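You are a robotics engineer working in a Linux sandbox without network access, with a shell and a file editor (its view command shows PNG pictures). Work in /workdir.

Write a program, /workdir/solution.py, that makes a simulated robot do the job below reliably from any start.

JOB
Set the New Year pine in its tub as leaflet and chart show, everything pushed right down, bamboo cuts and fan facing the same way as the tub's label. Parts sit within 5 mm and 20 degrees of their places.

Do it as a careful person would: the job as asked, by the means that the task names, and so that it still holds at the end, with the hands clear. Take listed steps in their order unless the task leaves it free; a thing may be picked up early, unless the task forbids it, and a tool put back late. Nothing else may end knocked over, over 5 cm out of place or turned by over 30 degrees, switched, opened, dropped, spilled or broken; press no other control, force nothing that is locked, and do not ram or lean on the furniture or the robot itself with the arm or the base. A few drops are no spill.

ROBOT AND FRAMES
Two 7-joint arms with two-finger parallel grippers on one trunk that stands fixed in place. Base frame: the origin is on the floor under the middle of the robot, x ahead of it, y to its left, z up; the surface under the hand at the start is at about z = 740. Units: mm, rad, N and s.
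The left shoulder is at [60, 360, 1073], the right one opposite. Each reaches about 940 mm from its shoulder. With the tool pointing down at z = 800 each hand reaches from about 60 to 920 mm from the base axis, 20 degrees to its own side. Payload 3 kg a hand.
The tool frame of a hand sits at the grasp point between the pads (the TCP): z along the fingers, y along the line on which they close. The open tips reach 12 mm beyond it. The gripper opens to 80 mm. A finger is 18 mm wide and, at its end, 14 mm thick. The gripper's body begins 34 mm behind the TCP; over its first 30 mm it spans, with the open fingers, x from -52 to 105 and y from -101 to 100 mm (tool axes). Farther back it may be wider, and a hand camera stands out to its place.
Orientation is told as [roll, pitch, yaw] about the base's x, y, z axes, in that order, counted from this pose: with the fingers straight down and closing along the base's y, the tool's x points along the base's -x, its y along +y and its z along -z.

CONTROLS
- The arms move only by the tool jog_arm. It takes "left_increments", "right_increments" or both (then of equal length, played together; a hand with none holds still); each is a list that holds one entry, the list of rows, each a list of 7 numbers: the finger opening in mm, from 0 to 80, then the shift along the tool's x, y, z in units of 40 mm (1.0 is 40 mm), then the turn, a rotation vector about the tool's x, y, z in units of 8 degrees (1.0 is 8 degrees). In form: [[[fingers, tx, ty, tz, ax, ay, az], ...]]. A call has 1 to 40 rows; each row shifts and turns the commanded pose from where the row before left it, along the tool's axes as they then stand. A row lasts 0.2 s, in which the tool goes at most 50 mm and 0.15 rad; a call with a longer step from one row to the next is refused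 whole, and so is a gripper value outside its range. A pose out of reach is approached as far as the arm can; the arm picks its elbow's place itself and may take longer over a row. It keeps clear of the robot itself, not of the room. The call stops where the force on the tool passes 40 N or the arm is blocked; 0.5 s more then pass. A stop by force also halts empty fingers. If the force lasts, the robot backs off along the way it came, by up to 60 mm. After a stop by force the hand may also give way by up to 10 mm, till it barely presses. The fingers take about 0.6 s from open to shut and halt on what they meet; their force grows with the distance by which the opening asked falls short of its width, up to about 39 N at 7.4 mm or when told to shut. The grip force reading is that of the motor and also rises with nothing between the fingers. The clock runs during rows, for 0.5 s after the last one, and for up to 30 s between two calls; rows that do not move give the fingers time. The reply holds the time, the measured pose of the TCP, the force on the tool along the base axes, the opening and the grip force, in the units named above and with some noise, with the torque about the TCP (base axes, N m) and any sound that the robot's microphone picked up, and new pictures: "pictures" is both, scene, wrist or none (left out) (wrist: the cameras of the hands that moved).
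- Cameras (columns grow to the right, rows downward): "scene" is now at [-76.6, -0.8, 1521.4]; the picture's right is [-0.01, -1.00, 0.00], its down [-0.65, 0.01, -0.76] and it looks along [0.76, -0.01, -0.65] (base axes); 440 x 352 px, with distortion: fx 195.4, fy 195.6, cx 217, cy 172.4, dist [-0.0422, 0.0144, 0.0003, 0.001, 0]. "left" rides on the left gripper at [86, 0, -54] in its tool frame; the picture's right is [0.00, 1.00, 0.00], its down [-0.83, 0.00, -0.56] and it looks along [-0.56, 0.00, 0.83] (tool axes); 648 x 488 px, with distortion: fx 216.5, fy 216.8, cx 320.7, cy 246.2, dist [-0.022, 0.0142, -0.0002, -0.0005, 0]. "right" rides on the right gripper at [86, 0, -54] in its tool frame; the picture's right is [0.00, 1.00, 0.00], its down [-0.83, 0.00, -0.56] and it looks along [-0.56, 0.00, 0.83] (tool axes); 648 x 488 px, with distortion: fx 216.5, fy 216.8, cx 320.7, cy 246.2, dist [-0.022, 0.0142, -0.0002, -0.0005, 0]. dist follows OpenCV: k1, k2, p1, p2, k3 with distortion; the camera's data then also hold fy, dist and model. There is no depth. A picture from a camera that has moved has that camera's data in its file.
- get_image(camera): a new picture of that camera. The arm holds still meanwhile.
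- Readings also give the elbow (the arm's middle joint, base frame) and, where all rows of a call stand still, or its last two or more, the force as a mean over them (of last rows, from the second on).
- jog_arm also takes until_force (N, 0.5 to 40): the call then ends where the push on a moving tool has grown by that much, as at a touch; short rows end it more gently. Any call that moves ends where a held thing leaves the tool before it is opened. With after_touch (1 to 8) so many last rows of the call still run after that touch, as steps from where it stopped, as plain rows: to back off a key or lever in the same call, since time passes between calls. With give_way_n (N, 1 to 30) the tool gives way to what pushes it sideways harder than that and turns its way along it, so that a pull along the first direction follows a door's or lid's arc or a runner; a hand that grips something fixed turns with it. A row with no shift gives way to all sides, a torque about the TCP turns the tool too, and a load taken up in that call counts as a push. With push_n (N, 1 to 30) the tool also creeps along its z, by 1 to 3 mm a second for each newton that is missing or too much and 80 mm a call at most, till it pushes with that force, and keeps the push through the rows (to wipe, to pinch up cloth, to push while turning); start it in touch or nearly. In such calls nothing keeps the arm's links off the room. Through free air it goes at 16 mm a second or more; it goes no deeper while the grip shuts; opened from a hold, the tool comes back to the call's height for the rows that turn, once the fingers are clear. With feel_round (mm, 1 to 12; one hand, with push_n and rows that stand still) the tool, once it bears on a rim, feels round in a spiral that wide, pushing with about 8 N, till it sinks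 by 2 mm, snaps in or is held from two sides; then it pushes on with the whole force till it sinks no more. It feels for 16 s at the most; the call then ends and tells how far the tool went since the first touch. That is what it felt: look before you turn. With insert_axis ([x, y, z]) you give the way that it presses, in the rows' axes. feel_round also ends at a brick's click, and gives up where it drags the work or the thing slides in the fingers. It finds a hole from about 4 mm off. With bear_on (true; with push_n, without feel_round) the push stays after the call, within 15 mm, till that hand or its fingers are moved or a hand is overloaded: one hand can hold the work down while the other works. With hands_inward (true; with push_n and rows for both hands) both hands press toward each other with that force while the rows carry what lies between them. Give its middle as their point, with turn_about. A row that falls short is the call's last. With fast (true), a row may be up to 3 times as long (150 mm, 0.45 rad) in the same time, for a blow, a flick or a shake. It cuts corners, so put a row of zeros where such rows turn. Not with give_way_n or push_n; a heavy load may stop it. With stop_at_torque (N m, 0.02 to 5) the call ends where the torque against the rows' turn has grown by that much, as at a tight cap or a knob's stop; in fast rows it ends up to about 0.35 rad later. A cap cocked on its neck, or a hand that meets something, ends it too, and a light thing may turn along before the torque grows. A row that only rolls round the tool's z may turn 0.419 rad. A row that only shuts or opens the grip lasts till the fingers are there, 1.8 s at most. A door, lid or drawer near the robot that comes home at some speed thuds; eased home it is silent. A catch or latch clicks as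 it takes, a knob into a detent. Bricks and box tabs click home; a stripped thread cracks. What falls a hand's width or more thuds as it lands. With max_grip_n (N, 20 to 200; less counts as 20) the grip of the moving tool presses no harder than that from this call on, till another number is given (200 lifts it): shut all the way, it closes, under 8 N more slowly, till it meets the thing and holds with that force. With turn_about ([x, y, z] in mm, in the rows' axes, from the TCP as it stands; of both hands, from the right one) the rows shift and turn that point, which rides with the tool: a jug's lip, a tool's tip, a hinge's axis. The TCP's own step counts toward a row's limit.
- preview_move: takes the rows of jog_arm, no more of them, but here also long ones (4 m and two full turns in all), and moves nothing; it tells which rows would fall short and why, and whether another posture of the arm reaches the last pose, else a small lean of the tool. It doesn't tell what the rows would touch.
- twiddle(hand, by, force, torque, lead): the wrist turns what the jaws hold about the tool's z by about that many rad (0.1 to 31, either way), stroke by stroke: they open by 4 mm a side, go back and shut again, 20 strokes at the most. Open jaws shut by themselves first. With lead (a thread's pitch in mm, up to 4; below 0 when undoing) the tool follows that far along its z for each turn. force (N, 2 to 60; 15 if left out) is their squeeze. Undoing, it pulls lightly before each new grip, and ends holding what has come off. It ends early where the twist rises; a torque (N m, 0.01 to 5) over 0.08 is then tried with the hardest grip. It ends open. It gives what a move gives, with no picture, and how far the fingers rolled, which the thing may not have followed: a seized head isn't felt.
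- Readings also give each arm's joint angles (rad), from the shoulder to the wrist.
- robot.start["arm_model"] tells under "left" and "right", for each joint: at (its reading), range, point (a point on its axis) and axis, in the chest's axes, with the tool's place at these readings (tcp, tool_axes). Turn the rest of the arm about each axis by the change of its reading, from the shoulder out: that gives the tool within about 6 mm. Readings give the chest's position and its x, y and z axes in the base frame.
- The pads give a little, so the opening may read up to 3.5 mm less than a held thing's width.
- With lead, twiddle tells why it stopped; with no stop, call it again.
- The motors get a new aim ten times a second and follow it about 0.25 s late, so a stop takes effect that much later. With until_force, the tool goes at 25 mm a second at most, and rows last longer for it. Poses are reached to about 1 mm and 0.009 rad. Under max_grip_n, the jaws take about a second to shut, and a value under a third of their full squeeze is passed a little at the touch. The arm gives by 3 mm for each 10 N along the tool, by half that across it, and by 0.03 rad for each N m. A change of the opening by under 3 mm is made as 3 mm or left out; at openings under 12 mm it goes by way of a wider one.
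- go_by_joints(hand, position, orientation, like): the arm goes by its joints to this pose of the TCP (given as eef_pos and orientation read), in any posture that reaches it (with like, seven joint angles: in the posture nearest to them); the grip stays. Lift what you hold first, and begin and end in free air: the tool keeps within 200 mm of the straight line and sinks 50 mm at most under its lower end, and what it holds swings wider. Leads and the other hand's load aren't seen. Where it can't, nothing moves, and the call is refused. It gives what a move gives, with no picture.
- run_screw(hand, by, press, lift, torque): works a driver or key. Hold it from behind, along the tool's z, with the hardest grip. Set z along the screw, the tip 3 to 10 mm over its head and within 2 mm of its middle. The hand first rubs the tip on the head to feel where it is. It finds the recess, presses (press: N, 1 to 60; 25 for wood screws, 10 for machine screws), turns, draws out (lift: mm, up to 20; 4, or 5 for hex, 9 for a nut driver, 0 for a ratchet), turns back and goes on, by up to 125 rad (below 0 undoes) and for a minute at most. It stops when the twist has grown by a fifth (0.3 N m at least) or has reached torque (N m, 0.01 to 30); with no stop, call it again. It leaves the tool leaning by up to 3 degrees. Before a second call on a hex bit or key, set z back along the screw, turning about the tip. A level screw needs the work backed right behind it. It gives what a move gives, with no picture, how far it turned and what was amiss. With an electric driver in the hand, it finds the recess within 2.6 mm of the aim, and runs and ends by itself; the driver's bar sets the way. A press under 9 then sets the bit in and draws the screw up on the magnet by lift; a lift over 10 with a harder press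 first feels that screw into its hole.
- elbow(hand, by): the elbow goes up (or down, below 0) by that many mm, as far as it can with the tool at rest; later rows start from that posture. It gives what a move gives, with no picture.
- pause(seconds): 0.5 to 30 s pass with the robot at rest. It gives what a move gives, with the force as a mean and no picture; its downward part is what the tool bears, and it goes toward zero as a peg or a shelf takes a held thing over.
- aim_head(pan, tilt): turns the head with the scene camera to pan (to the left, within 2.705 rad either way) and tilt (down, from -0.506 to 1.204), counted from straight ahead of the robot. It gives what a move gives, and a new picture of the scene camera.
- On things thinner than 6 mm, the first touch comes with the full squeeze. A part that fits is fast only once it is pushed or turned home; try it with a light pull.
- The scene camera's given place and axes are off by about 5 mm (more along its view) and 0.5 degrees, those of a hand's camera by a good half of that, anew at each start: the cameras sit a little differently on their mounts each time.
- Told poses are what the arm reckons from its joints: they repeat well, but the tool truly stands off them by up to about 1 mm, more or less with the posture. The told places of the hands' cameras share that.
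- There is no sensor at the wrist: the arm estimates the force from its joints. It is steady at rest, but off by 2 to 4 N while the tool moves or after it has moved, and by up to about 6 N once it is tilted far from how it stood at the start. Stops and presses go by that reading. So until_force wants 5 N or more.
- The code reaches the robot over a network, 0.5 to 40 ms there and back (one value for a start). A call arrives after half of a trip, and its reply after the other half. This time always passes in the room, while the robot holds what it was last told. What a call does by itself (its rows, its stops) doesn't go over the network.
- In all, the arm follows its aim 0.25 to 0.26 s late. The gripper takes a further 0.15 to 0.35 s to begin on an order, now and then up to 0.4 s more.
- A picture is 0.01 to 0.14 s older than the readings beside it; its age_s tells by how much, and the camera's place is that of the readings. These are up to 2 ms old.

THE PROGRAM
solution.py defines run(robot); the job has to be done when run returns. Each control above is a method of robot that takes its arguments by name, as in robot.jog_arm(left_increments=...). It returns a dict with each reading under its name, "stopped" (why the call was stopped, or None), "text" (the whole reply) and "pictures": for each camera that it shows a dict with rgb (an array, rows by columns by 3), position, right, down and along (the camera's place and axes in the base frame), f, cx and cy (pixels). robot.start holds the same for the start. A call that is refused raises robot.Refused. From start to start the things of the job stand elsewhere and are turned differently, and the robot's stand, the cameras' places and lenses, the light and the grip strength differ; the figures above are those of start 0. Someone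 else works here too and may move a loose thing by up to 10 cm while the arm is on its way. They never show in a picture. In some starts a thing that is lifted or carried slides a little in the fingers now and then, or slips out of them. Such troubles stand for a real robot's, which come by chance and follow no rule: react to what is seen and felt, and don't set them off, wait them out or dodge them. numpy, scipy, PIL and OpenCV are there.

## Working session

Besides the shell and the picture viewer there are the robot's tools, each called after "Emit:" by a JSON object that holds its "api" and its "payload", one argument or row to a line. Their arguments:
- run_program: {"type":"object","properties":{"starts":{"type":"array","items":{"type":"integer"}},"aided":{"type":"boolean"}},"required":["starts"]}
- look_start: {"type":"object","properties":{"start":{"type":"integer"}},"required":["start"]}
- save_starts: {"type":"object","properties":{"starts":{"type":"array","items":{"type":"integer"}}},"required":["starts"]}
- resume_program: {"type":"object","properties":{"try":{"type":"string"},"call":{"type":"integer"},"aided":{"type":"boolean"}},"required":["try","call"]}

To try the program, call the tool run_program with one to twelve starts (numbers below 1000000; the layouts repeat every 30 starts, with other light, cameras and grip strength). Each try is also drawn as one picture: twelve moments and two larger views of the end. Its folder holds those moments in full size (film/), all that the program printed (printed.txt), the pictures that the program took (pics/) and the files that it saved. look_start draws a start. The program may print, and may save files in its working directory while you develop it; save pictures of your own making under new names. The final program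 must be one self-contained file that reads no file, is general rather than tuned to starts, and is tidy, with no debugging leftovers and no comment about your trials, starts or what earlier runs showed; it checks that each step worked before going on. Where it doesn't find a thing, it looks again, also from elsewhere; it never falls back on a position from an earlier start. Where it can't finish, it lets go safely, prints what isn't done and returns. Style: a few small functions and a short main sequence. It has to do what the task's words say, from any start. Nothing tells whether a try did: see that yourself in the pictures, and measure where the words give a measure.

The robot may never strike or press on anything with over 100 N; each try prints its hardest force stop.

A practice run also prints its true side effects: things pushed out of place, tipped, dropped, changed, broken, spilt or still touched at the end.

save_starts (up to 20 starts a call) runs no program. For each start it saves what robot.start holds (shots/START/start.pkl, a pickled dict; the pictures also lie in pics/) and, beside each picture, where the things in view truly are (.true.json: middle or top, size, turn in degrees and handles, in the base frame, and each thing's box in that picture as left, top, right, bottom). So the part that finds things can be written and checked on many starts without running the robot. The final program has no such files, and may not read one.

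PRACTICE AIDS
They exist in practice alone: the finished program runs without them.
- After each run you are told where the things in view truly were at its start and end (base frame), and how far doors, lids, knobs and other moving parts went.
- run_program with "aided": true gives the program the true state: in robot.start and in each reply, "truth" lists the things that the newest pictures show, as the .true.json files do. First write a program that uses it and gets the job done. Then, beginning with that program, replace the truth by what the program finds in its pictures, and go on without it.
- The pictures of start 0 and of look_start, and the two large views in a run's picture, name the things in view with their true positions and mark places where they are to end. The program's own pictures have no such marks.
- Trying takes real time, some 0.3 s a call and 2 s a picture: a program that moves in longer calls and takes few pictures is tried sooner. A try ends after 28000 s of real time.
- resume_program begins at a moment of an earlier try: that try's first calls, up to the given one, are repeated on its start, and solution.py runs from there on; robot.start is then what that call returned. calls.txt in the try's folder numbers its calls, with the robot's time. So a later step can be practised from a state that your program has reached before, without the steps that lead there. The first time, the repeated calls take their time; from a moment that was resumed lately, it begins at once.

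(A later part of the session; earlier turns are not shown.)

```bash
cd /workdir && cat dev/core.py
```

```text
"""Set up the New Year pine: find the tub and each part by camera, and plant the parts in the leaflet's order.

Poses are 4x4 matrices in the base frame, in mm; angles are in degrees. The tub's frame lies in the middle of its
top, with x pointing away from the label. A part's frame lies at its foot, with z up the part and x away from its face.
"""
from collections import namedtuple
from contextlib import suppress
from functools import cached_property

import cv2
import numpy as np
from numpy.linalg import inv, norm
from scipy.ndimage import correlate1d, gaussian_filter, map_coordinates
from scipy.optimize import least_squares
from scipy.spatial.transform import Rotation

UP = np.array([0.0, 0.0, 1.0])
FINGERS_DOWN = np.diag([-1.0, 1.0, -1.0, 1.0])
TABLE, TUB_HEIGHT, TUB_RADIUS, HOLE_DEPTH = 740, 100, 82, 50
HOLDER_FLOOR, HOLDER_DEPTH = 8, 34
CARRY_HEIGHT = TABLE + 195  # of a part's foot, over the low parts in the front holders
CORNER, CORNER_BEARING = (650, 590), 78  # where the left hand lays the top of a fallen part; the right one mirrors it
TRIES = 6

# Postures at the waiting place, as joint angles.
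ELBOW_UP = [0.1, -0.8, 0, 2.7, 0.1, 0.6, -0.3]
SHOULDER_TURNED = [-0.7, -0.8, 0.7, 2.7, 1.2, 0.6, -1.1]  # leaves the shoulder room to head far across the table
ELBOW_OUT = [-1.87, 1.42, 2.3, 2.6, -1.2, 1.26, 0.64]  # lets the wrist hold the fingers flat, low and near the body

# Discs that cover the hand when its fingers point down: x and y in the tool's frame, height over the TCP, and radius.
HAND_PLAN = [(0, y, 34, 22) for y in range(-84, 85, 21)] + [(-40, 0, 45, 18), (92, 0, 48, 22), (0, 0, 105, 50), (-45, -45, 105, 35)]

# The chart: x, y and radius of each hole in the tub's frame. The fan's hole is a slot.
HOLES = {'tall': (46, 0, 15.6), 'medium': (12, 18.5, 15.6), 'short': (12, -18.5, 15.6),
         'left pine': (20, 59, 6.6), 'right pine': (20, -59, 6.6), 'fan': (-16, 0, 0),
         'rosette': (-56, 0, 6.6), 'berry': (-28, -52, 6.6), 'plum': (-28, 52, 6.6)}

# Colours as log(green / red), log(blue / green) and log(green).
COLOURS = {'cane': (0.3, -0.9, 4.6), 'cut': (-0.05, -0.12, 5.3), 'stem': (0.17, -0.5, 3.6), 'needles': (0.1, -0.2, 2.9),
           'pink': (-0.35, 0.05, 4.9), 'red': (-1.45, -0.2, 3.35), 'purple': (-0.72, 0.5, 3.5), 'gold': (-0.28, -0.9, 4.9),
           'lit green': (0.28, -0.52, 4.4)}

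# width: where it is gripped; shaft: length of its plain lower end; mix: weights of red, green and blue in which that
# end looks dark; bands: colour, lower and upper height and half width of the stretches by which the part is known.
Part = namedtuple('Part', 'name length width shaft radius tip mix bands')


def bamboo(name, length):
    return Part(name, length, 30, length - 60, 14.5, (3, 0.8, 0.8), (1, -0.5, 0),
                [('cane', 60, 100, 15), ('cane', length - 82, length - 64, 15), ('cut', length - 44, length - 22, 0)])


def sprig(name, length, width, shaft, *crown):
    return Part(name, length, width, shaft, 6, (7, 0.45, 0.45), (1, 0, 0), [('stem', 42, shaft - 10, 6), (*crown, width / 2)])


BAMBOOS = TALL, MEDIUM, SHORT = bamboo('tall bamboo', 300), bamboo('medium bamboo', 250), bamboo('short bamboo', 205)
PINE = sprig('pine sprig', 205, 40, 84, 'needles', 115, 185)
FAN = Part('gold fan', 134, 12, 88, 0, (4, 0.3, 0.95), (0, 1, 0), [('red', 56, 86, 6), ('gold', 96, 104, 12)])

# The hand takes the part `below` its top and `back` from its axis, with the fingers `dip` under the level. To clear the
# neighbours it heads `pick` to the left of the part's x and `place` to the left of the tub's x, and it looks at the hole
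# from `aside` to the left. The part comes out of a holder, or out of the tub's hole `source`.
Step = namedtuple('Step', 'part side hole below back dip pick place aside posture source', defaults=[ELBOW_UP, None])
STEPS = [Step(TALL, 'left', 'tall', 52, 3, 57, -15, -15, 45),
         Step(SHORT, 'left', 'short', 54, 4, 48, -8, -8, -45),
         Step(MEDIUM, 'left', 'medium', 50, 3, 52, -30, -30, 45),
         Step(PINE, 'right', 'right pine', 22, 3, 47, 43, 53, 45),
         # Only the left hand can set the left pine; the right hand passes it over by way of a free hole.
         Step(PINE, 'right', 'rosette', 22, 3, 50, -5, 20, -45),
         Step(PINE, 'left', 'left pine', 22, 3, 47, -25, -56, -45, SHOULDER_TURNED, source='rosette'),
         Step(FAN, 'left', 'fan', 60, 6, 45, 0, 0, 45, ELBOW_OUT),
         Step(sprig('purple rosette', 97, 48, 66, 'purple', 86, 100), 'right', 'rosette', 10, 2, 60, 18, 8, -45),
         Step(sprig('red berry sprig', 163, 34, 84, 'red', 108, 152), 'right', 'berry', 22, 2, 58, 16, 24, -45),
         Step(sprig('plum blossom sprig', 183, 35, 84, 'pink', 105, 168), 'right', 'plum', 22, 2, 50, 5, 12, 45)]


class Setback(Exception):
    """A step did not work."""


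class Missing(Setback):
    """The part does not stand where it was sought."""


class OutOfReach(Setback):
    """The arm could not get there in its present posture."""


# ---------------------------------------------------------------- poses

def frame(position=(0, 0, 0), turn=(0, 0, 0)):
    pose = np.eye(4)
    pose[:3, :3], pose[:3, 3] = Rotation.from_rotvec(turn, degrees=True).as_matrix(), position
    return pose


def upright(position, yaw):
    return frame(position, (0, 0, yaw))


def tool_at(position, yaw, dip):
    return upright(position, yaw) @ frame(turn=(0, dip - 90, 0)) @ FINGERS_DOWN


def lying(foot, axis):
    """The pose of a part that lies along that axis with its face up."""
    return upright(foot, bearing(axis)) @ frame(turn=(0, np.degrees(np.arccos(axis[2])), 0))


def bearing(vector):
    return np.degrees(np.arctan2(vector[1], vector[0]))


def wrapped(angle):
    return (angle + 180) % 360 - 180


def placed(pose, points):
    return np.asarray(points) @ pose[:3, :3].T + pose[:3, 3]


def unit(vectors):
    return vectors / norm(vectors, axis=-1, keepdims=True)


def grid(xs, ys, z):
    return np.stack(np.meshgrid(xs, ys, z, indexing='ij'), -1)[:, :, 0]


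def grasp_of(step):
    """The tool's pose in the part's frame."""
    return upright((0, 0, step.part.length - step.below), step.pick) @ tool_at((-step.back, 0, 0), 0, step.dip)


def backed(tool, back, up, left=0):
    """The tool's pose shifted against its heading, upward and to its left."""
    ahead = unit(tool[:3, 2] * [1, 1, 0])
    return frame(up * UP - back * ahead + left * np.cross(UP, ahead)) @ tool


def raised(pose, height):
    return frame(max(height - pose[2, 3], 0) * UP) @ pose


def drawn_in(pose, x):
    return frame((min(x - pose[0, 3], 0), 0, 0)) @ pose


# ---------------------------------------------------------------- pictures

class View:
    """A picture and the pose of the camera that took it."""

    def __init__(self, picture, pose):
        self.rgb, self.pose = np.asarray(picture['rgb'], np.float32), pose
        self.focal = np.array([picture['f'], picture.get('fy', picture['f'])])
        self.centre = np.array([picture['cx'], picture['cy']])
        self.dist = picture.get('dist', [0] * 5)

    def project(self, points, remount=np.eye(4)):
        seen = placed(inv(self.pose @ remount), points)
        x, y = np.moveaxis(seen[..., :2] / np.maximum(seen[..., 2:], 1), -1, 0)
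        k1, k2, p1, p2, k3 = self.dist
        r2 = np.minimum(x * x + y * y, 4)
        gain = 1 + r2 * (k1 + r2 * (k2 + r2 * k3))
        return np.stack([x * gain + 2 * p1 * x * y + p2 * (r2 + 2 * x * x),
                         y * gain + 2 * p2 * x * y + p1 * (r2 + 2 * y * y)], -1) * self.focal + self.centre

    @cached_property
    def tones(self):
        red, green, blue = np.moveaxis(np.log(gaussian_filter(self.rgb, (0.7, 0.7, 0)) + 12), -1, 0)
        return np.stack([green - red, blue - green, green], -1)

    def likeness(self, colour):
        return np.exp(-0.5 * (((self.tones - COLOURS[colour]) / (0.27, 0.27, 0.7)) ** 2).sum(-1))


def sample(image, pixels, outside=0.0):
    return map_coordinates(image, [pixels[..., 1], pixels[..., 0]], order=1, cval=outside)


def find_edges(image, pixels, outward, reach):
    """The strongest step from dark to light within reach of each pixel, and how far it is to be trusted."""
    steps = np.arange(-reach - 1, reach + 1.01, 0.25)
    lines = pixels[:, None] + steps[:, None] * outward[:, None]
    profile = np.mean([sample(image, lines + k * outward[:, None, ::-1] * [1, -1], np.nan) for k in (-1, 0, 1)], 0)
    rise, steps = np.nan_to_num(profile[:, 8:] - profile[:, :-8]), steps[4:-4]
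    peak, top = steps[rise.argmax(1)], rise.max(1)
    weight = np.clip(rise - 0.6 * top[:, None], 0, None) * (np.abs(steps - peak[:, None]) <= 1.5) + 1e-9
    found = pixels + (weight @ steps / weight.sum(1))[:, None] * outward
    return found, ((top > 4) & (np.abs(peak) < reach)) * np.minimum(top / 15, 1)


def fit_outlines(outlines, images, spread, reaches):
    """The correction x that lays the outlines of something dark on the images' edges, and the share that fits in each.

    outlines(x) gives, for each image, pairs of pixels that point clockwise round the dark area. spread is x's likely size.
    """
    count, spread = len(spread), np.r_[spread, [0.7] * len(images)]  # blur lets an outline swell or shrink a little
    x = 0 * spread
    for reach in reaches:
        marks = []
        for image, (pixels, onward) in zip(images, outlines(x[:count])):
            outward = unit(onward - pixels)[:, ::-1] * [1, -1]
            marks.append((outward, *find_edges(image, pixels, outward, reach)))

        def misses(x):
            return [(((pixels - found) * outward).sum(1) + swell, trust)
                    for (pixels, _), (outward, found, trust), swell in zip(outlines(x[:count]), marks, x[count:])]

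        def residuals(x):
            return np.concatenate([trust * miss / (1 + (6 * miss / reach) ** 2) ** 0.25 for miss, trust in misses(x)] + [x / spread])

        x = least_squares(residuals, x, x_scale=spread, max_nfev=15).x
    return x[:count], np.array([np.mean((np.abs(miss) < 1) & (trust > 0)) for miss, trust in misses(x)])


# ---------------------------------------------------------------- the tub

def rims(holes):
    """Pairs of points that point clockwise round the holes, in the tub's frame."""
    pairs = []
    for x, y, radius in (HOLES[name] for name in holes):
        turns = np.linspace(0, -2 * np.pi, 24 if radius > 10 else 16, endpoint=False) + [[0], [-0.01]]
        ring = np.stack([np.cos(turns), np.sin(turns), 0 * turns], -1)
        pairs.append([x, y, 0] + (radius * ring if radius else [3.1, 6.6, 0] * ring / np.abs(ring).max(-1, keepdims=True)))
    return np.concatenate(pairs, 1)


def spot_tub(views, top, planted):
    """The tub's rough pose: a green disc at that height, with the chart's pattern of dark holes and planted parts."""
    plan = grid(np.arange(500, 950, 2.0), np.arange(-250, 250, 2.0), top)
    green = np.mean([sample(np.clip(view.tones[..., 0] / 0.1, -1, 1), view.project(plan)) for view in views], 0)
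    light = np.mean([sample(view.tones[..., 2], view.project(plan), 4.5) for view in views], 0)
    distance = 2 * np.hypot(*np.mgrid[-50:51, -50:51])

    def contrast(image, inner, outer):
        core, ring = distance < inner - 1, (distance > inner + 1) & (distance < outer)
        return cv2.filter2D(image, -1, core / core.sum() - ring / ring.sum())

    def evidence(hole, radius):
        if hole in planted:
            return resemblance(views, planted[hole], plan.reshape(-1, 3) - HOLE_DEPTH * UP, in_tub=True).reshape(light.shape)
        return np.minimum(-contrast(light, radius or 5, radius + 8), 0.7)

    def scores(yaw):
        shifts = np.rint(placed(upright((0, 0, 0), yaw), [(x, y, 0) for x, y, _ in HOLES.values()]) / -2).astype(int)
        return disc + sum(np.roll(mark, shift[:2], (0, 1)) for mark, shift in zip(marks, shifts))

    disc = 2 * contrast(green, TUB_RADIUS, 98)
    marks = [evidence(hole, radius) for hole, (_, _, radius) in HOLES.items()]
    yaw = max(np.arange(-180, 180, 1.5), key=lambda yaw: scores(yaw).max())
    return upright(plan.reshape(-1, 3)[scores(yaw).argmax()], yaw)


def fit_tub(views, tub, holes, spread, reaches, doubt=1e-3):
    """The tub's pose from the holes' rims, the error of the camera's mount, and the share of the rims that fits.

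    With a doubt of 1 the camera may be off on its mount, and the arm a little off its told place in each view.
    """
    pairs, play = rims(holes), doubt * np.array([2, 2, 4, 0.3, 0.3, 0.3] + [0.5] * 3 * len(views))

    def corrected(x):
        return tub @ upright(x[:3], x[3]), frame(x[4:7], x[7:10])

    def outlines(x):
        pose, remount = corrected(x)
        return [view.project(placed(pose, pairs) + shift, remount) for view, shift in zip(views, x[10:].reshape(-1, 3))]

    x, shares = fit_outlines(outlines, [view.rgb[..., 1] for view in views], (*spread, *play), reaches)
    return *corrected(x), shares


# ---------------------------------------------------------------- the parts

def resemblance(views, part, feet, axes=UP, in_tub=False):
    """How well the part's bands show along these axes from each of these feet.

    In a holder, the part's colours end at its sides. In the tub they need not, and others may hide its lowest band.
    """
    bands = part.bands[in_tub:]
    scores = np.zeros((len(bands), len(feet)))
    for view in views:
        aside = unit(np.cross(axes, feet - view.pose[:3, 3]))[:, None]
        for score, (colour, low, high, half) in zip(scores, bands):
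            image, line = view.likeness(colour), feet[:, None] + np.linspace(low, high, 6)[:, None] * axes[..., None, :]
            lanes = [(-half / 2, 0.5), (half / 2, 0.5)] + [(-half - 4, -0.4), (half + 4, -0.4)] * (half > 0 and not in_tub)
            score += sum(gain * sample(image, view.project(line + shift * aside)).mean(1) for shift, gain in lanes)
    return np.clip(scores / len(views), 0, 1).prod(0) ** (1 / len(bands))


def spot_part(views, part, tub, y):
    """How well the best place about that y resembles the standing part, and its foot; of two alike, the one nearer the tub."""
    feet = grid(np.arange(540, 900, 3.0), y + np.arange(-210, 211, 3.0), tub[2, 3] - TUB_HEIGHT + HOLDER_FLOOR).reshape(-1, 3)
    distance = norm(feet[:, :2] - tub[:2, 3], axis=1)
    score = resemblance(views, part, feet) * (distance > TUB_RADIUS + (15 if part in BAMBOOS else 55))
    if part is PINE:
        nearest = feet[np.where(score > 0.6 * score.max(), distance, np.inf).argmin()]
        score *= norm(feet - nearest, axis=1) < 40
    return score.max(), feet[score.argmax()]


def spot_fallen(views, part, tub):
    """The pose of the part where it lies on the table or leans on something."""
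    (_, _, _, thin), (colour, low, high, wide) = part.bands[:2]
    bands = [('cane' if part in BAMBOOS else 'lit green', 8, part.shaft - 8, thin),
             ('lit green' if part is PINE else colour, low, high, wide)]
    table, turns, random = tub[2, 3] - TUB_HEIGHT, np.radians(np.arange(0, 360, 5)), np.random.default_rng(0)
< truncated lines 311-548 >
..., 3] + 25
        self.move(frame(25 * UP) @ self.pose, pace=10)
        self.move(raised(self.pose, height))
        self.swing(raised(tool, height))
        self.reach(frame(25 * UP) @ tool, pace=30)
        self.feel(frame(-15 * UP) @ tool, pace=3, force=6)
        self.move(frame(1.5 * UP) @ self.pose)
        self.grip(self.gap + 16)
        self.move(self.pose @ frame((0, 0, -60)), pace=15)

    def height_over(self, seat):
        return (inv(seat) @ self.pose @ self.held)[2, 3]

    def push_down(self, seat):
        """Push the held part down the hole that it is in, and tell whether it met the seat."""
        return any(self.feel(frame((0, 0, -self.height_over(seat) - 14)) @ self.pose, pace=4, force=force)
                   and self.height_over(seat) < leeway for force, leeway in ((8, 3), (16, 10)))

    def insert(self, seat, depth):
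        """Feel the held part into the hole over that seat and push it down. Tells whether it met the seat."""
        def at(height, nudge=(0, 0)):
            return seat @ frame((*nudge, depth + height)) @ inv(self.held)

        self.move(at(20), pace=25)
        if self.feel(at(7), pace=4, force=8):
            return False
        for nudge in ((0, 0), (1.5, 0), (-1.5, 0), (0, 1.5), (0, -1.5)):
            self.reach(at(7, nudge), pace=10)
            self.feel(at(5, nudge), at(-14, nudge), pace=1.2, force=6)
            if self.height_over(seat) < depth - 8 and self.push_down(seat):
                return True
            self.move(frame((0, 0, depth + 7 - self.height_over(seat))) @ self.pose, pace=10)
        return False

    def draw_back(self):
        self.move(backed(self.pose, 0, 15), backed(self.pose, 70, 55), pace=25)

    def let_go(self, width):
        """Open the fingers and draw them off along themselves, then back and up."""
        self.grip(width + 16)
        clear = self.pose @ frame((0, 0, -60))
        self.move(clear, pace=20)
        self.move(raised(backed(clear, 70, 30), 1060))


# ---------------------------------------------------------------- the job

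class Job:
    def __init__(self, robot):
        self.hands = {side: Hand(robot, side) for side in ('left', 'right')}
        self.tub, self.planted, self.origin = None, {}, None

    def hands_for(self, step):
        """The hand that does the step, and the other one."""
        return sorted(self.hands.values(), key=lambda hand: hand.side != step.side)

    def seat(self, hole, yaw=0):
        return self.tub @ upright((*HOLES[hole][:2], -HOLE_DEPTH), yaw)

    def presence(self, hand, parts):
        """How well that hand's camera sees these parts standing in their holes."""
        view = hand.look()
        return np.mean([resemblance([view], parts[hole], self.seat(hole)[None, :3, 3], in_tub=True) for hole in parts])

    def calibrate(self):
        """Find the tub, learn from it how each camera sits on its hand, and make the two arms agree on its place."""
        hands = self.hands.values()
        for hand in hands:
            hand.move(raised(hand.pose, 1120))
            hand.park()
        for attempt in range(TRIES):
            middle = spot_tub([hand.look() for hand in hands], TABLE + TUB_HEIGHT, {})[:3, 3]
            tubs, remounts, shares = zip(*(self.circle_tub(hand, middle + 8 * attempt * UP) for hand in hands))
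            if np.min(shares) > 0.7 and norm((tubs[0] - tubs[1])[:3, 3]) < 8:
                self.tub = tubs[0]
                for hand, tub, remount in zip(hands, tubs, remounts):
                    hand.mount, hand.bias = hand.mount @ remount, (self.tub - tub)[:3, 3]
                    hand.pose = frame(hand.bias) @ hand.pose
                return
        raise Setback('the tub was not found')

    def circle_tub(self, hand, middle):
        views = [hand.look(hand.camera_at(placed(upright(middle, yaw * hand.sign), (-back, 0, up)), yaw * hand.sign, dip))
                 for yaw, dip, back, up in ((-50, 55, 130, 175), (-25, 88, 110, 190), (30, 55, 130, 175), (0, 45, 200, 130))]
        hand.move(raised(hand.pose, 1100))
        hand.park()
        guess = spot_tub(views, TABLE + TUB_HEIGHT, {})
        return fit_tub(views, guess, HOLES, (20, 20, 10, 10), (10, 5, 2.5, 2), doubt=1)

    def refind_tub(self, step, attempt):
        hand, other = self.hands_for(step)
        hand.park(step.posture)
        views = other.survey(0, 1100, attempt)
        other.park()
        self.tub = spot_tub(views, self.tub[2, 3], self.planted)

    def find(self, step, attempt):
        """The rough pose of the step's part, and the depth to which it is sunk. Later attempts also search the middle."""
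        hand = self.hands[step.side]
        if step.source:
            if attempt:
                self.refind_tub(step, attempt)
            return self.seat(step.source), HOLE_DEPTH
        spots = [spot_part(hand.survey(y, TABLE + step.part.length + 165, attempt), step.part, self.tub, y)
                 for y in ((40 * hand.sign, 280 * hand.sign) if attempt > 1 else (280 * hand.sign,))]
        score, foot = max(spots, key=lambda spot: spot[0])
        hand.move(raised(hand.pose, 1080))
        if score < 0.25:
            raise Missing('it was not found')
        return upright(foot, 0), HOLDER_DEPTH

    def inspect(self, step, attempt, pose, depth):
        """The pose of the step's part, from two views close by."""
        hand, part, grasp = self.hands[step.side], step.part, grasp_of(step)
        hand.move(raised(backed(pose @ grasp, 90, 90), 1060))
        views = [hand.look(backed(pose @ grasp, 70, 90, side * (55 - 4 * attempt))) for side in (-1, 1)]
        pose, shares = fit_shaft(views, part, pose, (depth + 6, part.shaft), depth, (8, 8, 0.01, 1, 1))
        if shares.min() < 0.4:
            raise Missing('it is not where it was seen')
        if part in BAMBOOS and part is not max(BAMBOOS, key=lambda kind: resemblance(views, kind, pose[None, :3, 3])[0]):
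            raise Missing('what stands there is another bamboo')
        if part in BAMBOOS:
            return pose @ upright((0, 0, 0), fit_cut(views, part, pose, 45, 7)[1])
        return fit_leaf(views, pose) if part is FAN else pose

    def pick(self, step, attempt):
        hand = self.hands[step.side]
        pose, depth = self.find(step, attempt)
        if step.posture is not ELBOW_UP:
            hand.park(step.posture)
        pose = self.inspect(step, attempt, pose, depth)
        grasp, self.origin = pose @ grasp_of(step), (pose, depth)
        hand.opening = min(step.part.width + 24, 80)
        hand.move(backed(grasp, 70, 90), backed(grasp, 45, 45))
        hand.reach(grasp, pace=20)
        if hand.pull_out(step.part, pose, depth) > 9:
            if hand.push_down(pose):
                hand.grip(step.part.width + 24)
            raise Setback('it slid in the fingers')

    def posts(self):
        """What stands on the table: x, y, top and radius of the tub, and of the parts in it and in their holders."""
        feet = [(part, self.seat(hole)[:3, 3]) for hole, part in self.planted.items()]
        for hand in self.hands.values():
            views = hand.survey(280 * hand.sign, 1150, 0)
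            hand.park()
            for part in (step.part for step in STEPS if step.side == hand.side):
                score, foot = spot_part(views, part, self.tub, 280 * hand.sign)
                feet += [(part, foot + (0, y, 0)) for y in ((-26, 0, 26) if part is FAN else (0,)) if score > 0.25]
        return np.array([(*self.tub[:3, 3], TUB_RADIUS + 8)] + [(*foot + part.length * UP, part.width / 2) for part, foot in feet])

    def lay_out(self, step):
        """Lay a fallen part in the table's free corner, roll a bamboo to suit the grasp, and tell its pose there."""
        hand, part, table = self.hands[step.side], step.part, self.tub[2, 3] - TUB_HEIGHT
        top = upright((CORNER[0], CORNER[1] * hand.sign, table + part.width / 2), CORNER_BEARING * hand.sign)
        goal = lying(placed(top, (-part.length, 0, 0)), top[:3, 0])
        posts, views = self.posts(), hand.overlook((-110, 0, 110, 220, 330, 440), 1185)
        for _ in range(2 * TRIES):
            pose = spot_fallen(views, part, self.tub)
            pose, yaw = fit_ends(views, part, pose) if part in BAMBOOS else (pose, -step.pick)
            near, roll = norm((pose - goal)[:3, 3]) < 50 and pose[:3, 2] @ goal[:3, 2] > 0.95, wrapped(yaw + step.pick)
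            if near and abs(roll) < 6:
                return fit_shaft(views, part, pose, (0, part.shaft), part.length / 2, (4, 4, 6, 4, 3))[0] @ upright((0, 0, 0), yaw)
            tilt = np.clip(roll / 2, -15, 15) * near
            hand.take_across(part, pose, posts, table, tilt)
            hand.lay_down(goal @ upright((0, 0, 0), -2 * tilt))
            hand.swing(hand.camera_at((560, 480 * hand.sign, 1020), 0, 90))
            views = hand.overlook((540, 500, 440, 400), 1020)
        raise Setback('it could not be laid out')

    def fetch(self, step):
        """Take up a fallen part by its top, and tell the step as it stands with that grasp."""
        hand, pose = self.hands[step.side], self.lay_out(step)
        step = step._replace(dip=min(step.dip, 50 + np.degrees(pose[2, 2])))
        grasp = lying(pose[:3, 3], pose[:3, 2]) @ grasp_of(step._replace(pick=0))
        over = tool_at(grasp[:3, 3] + 220 * UP, bearing(pose[:3, 2]), 90)
        hand.opening = min(step.part.width + 24, 80)
        hand.swing(over)
        hand.reach(frame(40 * UP) @ grasp, pace=25)
        hand.feel(grasp, pace=3, force=7)
        hand.hold(pose, step.part.width)
        hand.move(frame(40 * UP) @ hand.pose, pace=15)
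        hand.move(raised(over, 1120), tool_at((520, 400 * hand.sign, 1180), 0, 65))
        return step

    def measure(self, step, attempt):
        """Hold the part over the table's front, where both cameras see its foot, and measure how it sits in the fingers."""
        (hand, other), part = self.hands_for(step), step.part
        spot = np.array([545, 150 * hand.sign, TABLE + 30])
        lean = frame(turn=(0, 60 - step.dip, 0)) @ upright((0, 0, 0), -step.pick)  # spares the wrist, so near the body
        high, over = raised(hand.pose @ hand.held, CARRY_HEIGHT), frame(spot + 125 * UP) @ lean
        view = hand.look(*hand.carrying(high, raised(over, CARRY_HEIGHT), frame(spot) @ lean))
        yaw = (70 - 6 * attempt) * hand.sign
        side_view = other.look(other.camera_at(placed(upright(spot, yaw), (-260, 0, 170)), yaw, 55))
        other.park()
        fits = [fit_shaft([view, side_view], part, hand.pose @ hand.held @ frame(-slide * UP), (0, min(part.shaft - 20, 80)),
                          part.length - step.below, (1, 1, 4, 1.5, 1.5)) for slide in (0, 12, 24)]
        pose, shares = max(fits, key=lambda fit: fit[1] @ (1, 3))  # the side view tells best where the part ends
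        if shares.mean() > 0.55:
            hand.held = inv(hand.pose) @ pose
        hand.move(*hand.carrying(over))
        return shares.mean() > 0.55

    def aim(self, step):
        """Bring the part up to its hole, and tell whether the camera finds the hole near where it is expected."""
        hand, seat = self.hands[step.side], self.seat(step.hole, step.place - step.pick)
        ready = backed(frame(HOLE_DEPTH * UP) @ seat @ inv(hand.held), 70, 60, step.aside)
        view = hand.look(drawn_in(ready, 560), ready)
        tub, _, _ = fit_tub([view], self.tub, [hole for hole in HOLES if hole not in self.planted], (2, 2, 0.01, 0.3), (8, 4, 2))
        tub, _, (share,) = fit_tub([view], tub, [step.hole], (2, 2, 0.01, 0.01), (2.5, 2))
        if share > 0.75:
            self.tub = tub
        return share > 0.75

    def deliver(self, step):
        """Put the held part on the bottom of its hole. Someone may have moved the tub meanwhile."""
        hand, other = self.hands_for(step)
        for attempt in range(TRIES):
            if not self.measure(step, attempt):
                continue
            if step.part in BAMBOOS and (inv(hand.held) - grasp_of(step))[2, 3] > 15:
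                raise Setback('the fingers have slid up to its cut, where it may turn')
            if attempt or self.planted and self.presence(other, self.planted) < 0.3:
                self.refind_tub(step, attempt)
            if self.aim(step):
                if hand.insert(self.seat(step.hole, step.place - step.pick), HOLE_DEPTH):
                    return
                hand.draw_back()
        raise Setback('it did not go into its hole')

    def plant(self, step, attempt):
        hand = self.hands[step.side]
        try:
            self.pick(step, attempt)
        except Missing:
            if not attempt or step.part is FAN:
                raise
            step = self.fetch(step)
        self.deliver(step)
        hand.let_go(step.part.width)
        from_near = self.presence(hand, {step.hole: step.part})
        hand.park()
        if from_near < 0.15 and self.presence(hand, {step.hole: step.part}) < 0.15:
            raise Setback('it does not stand in its hole')
        self.planted[step.hole] = step.part
        self.planted.pop(step.source, None)

    def put_back(self, step):
        """Put the held part into the hole that it came from."""
        hand, (seat, depth) = self.hands[step.side], self.origin
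        hand.move(*hand.carrying(raised(hand.pose @ hand.held, CARRY_HEIGHT)))
        hand.park(step.posture)
        for attempt in range(TRIES):
            if self.measure(step, attempt):
                hand.move(*hand.carrying(drawn_in(raised(seat, CARRY_HEIGHT), 560), raised(seat, CARRY_HEIGHT)))
                if hand.insert(seat, depth):
                    return

    def recover(self, step):
        """Free the hand and clear both hands."""
        hand, other = self.hands_for(step)
        for _ in range(2):
            with suppress(Setback):
                if hand.held is not None:
                    self.put_back(step)
                break
        hand.let_go(step.part.width + 8)
        hand.park()
        other.park()

    def carry_out(self, step):
        for attempt in range(TRIES):
            try:
                return self.plant(step, attempt)
            except Setback as setback:
                print(f'The {step.part.name} needs another try: {setback}.')
                self.recover(step)
                if isinstance(setback, OutOfReach):
                    step = step._replace(posture=ELBOW_UP if step.posture is ELBOW_OUT else ELBOW_OUT)
        raise Setback(f'no try with the {step.part.name} worked')


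def run(robot):
    job, to_do = Job(robot), list(STEPS)
    try:
        job.calibrate()
        while to_do:
            job.carry_out(to_do[0])
            del to_do[0]
    except (Setback, robot.Refused) as reason:
        print(f'Stopped: {reason}. Not planted: {", ".join(dict.fromkeys(step.part.name for step in to_do))}.')
    else:
        print('The New Year pine is set up.')
```

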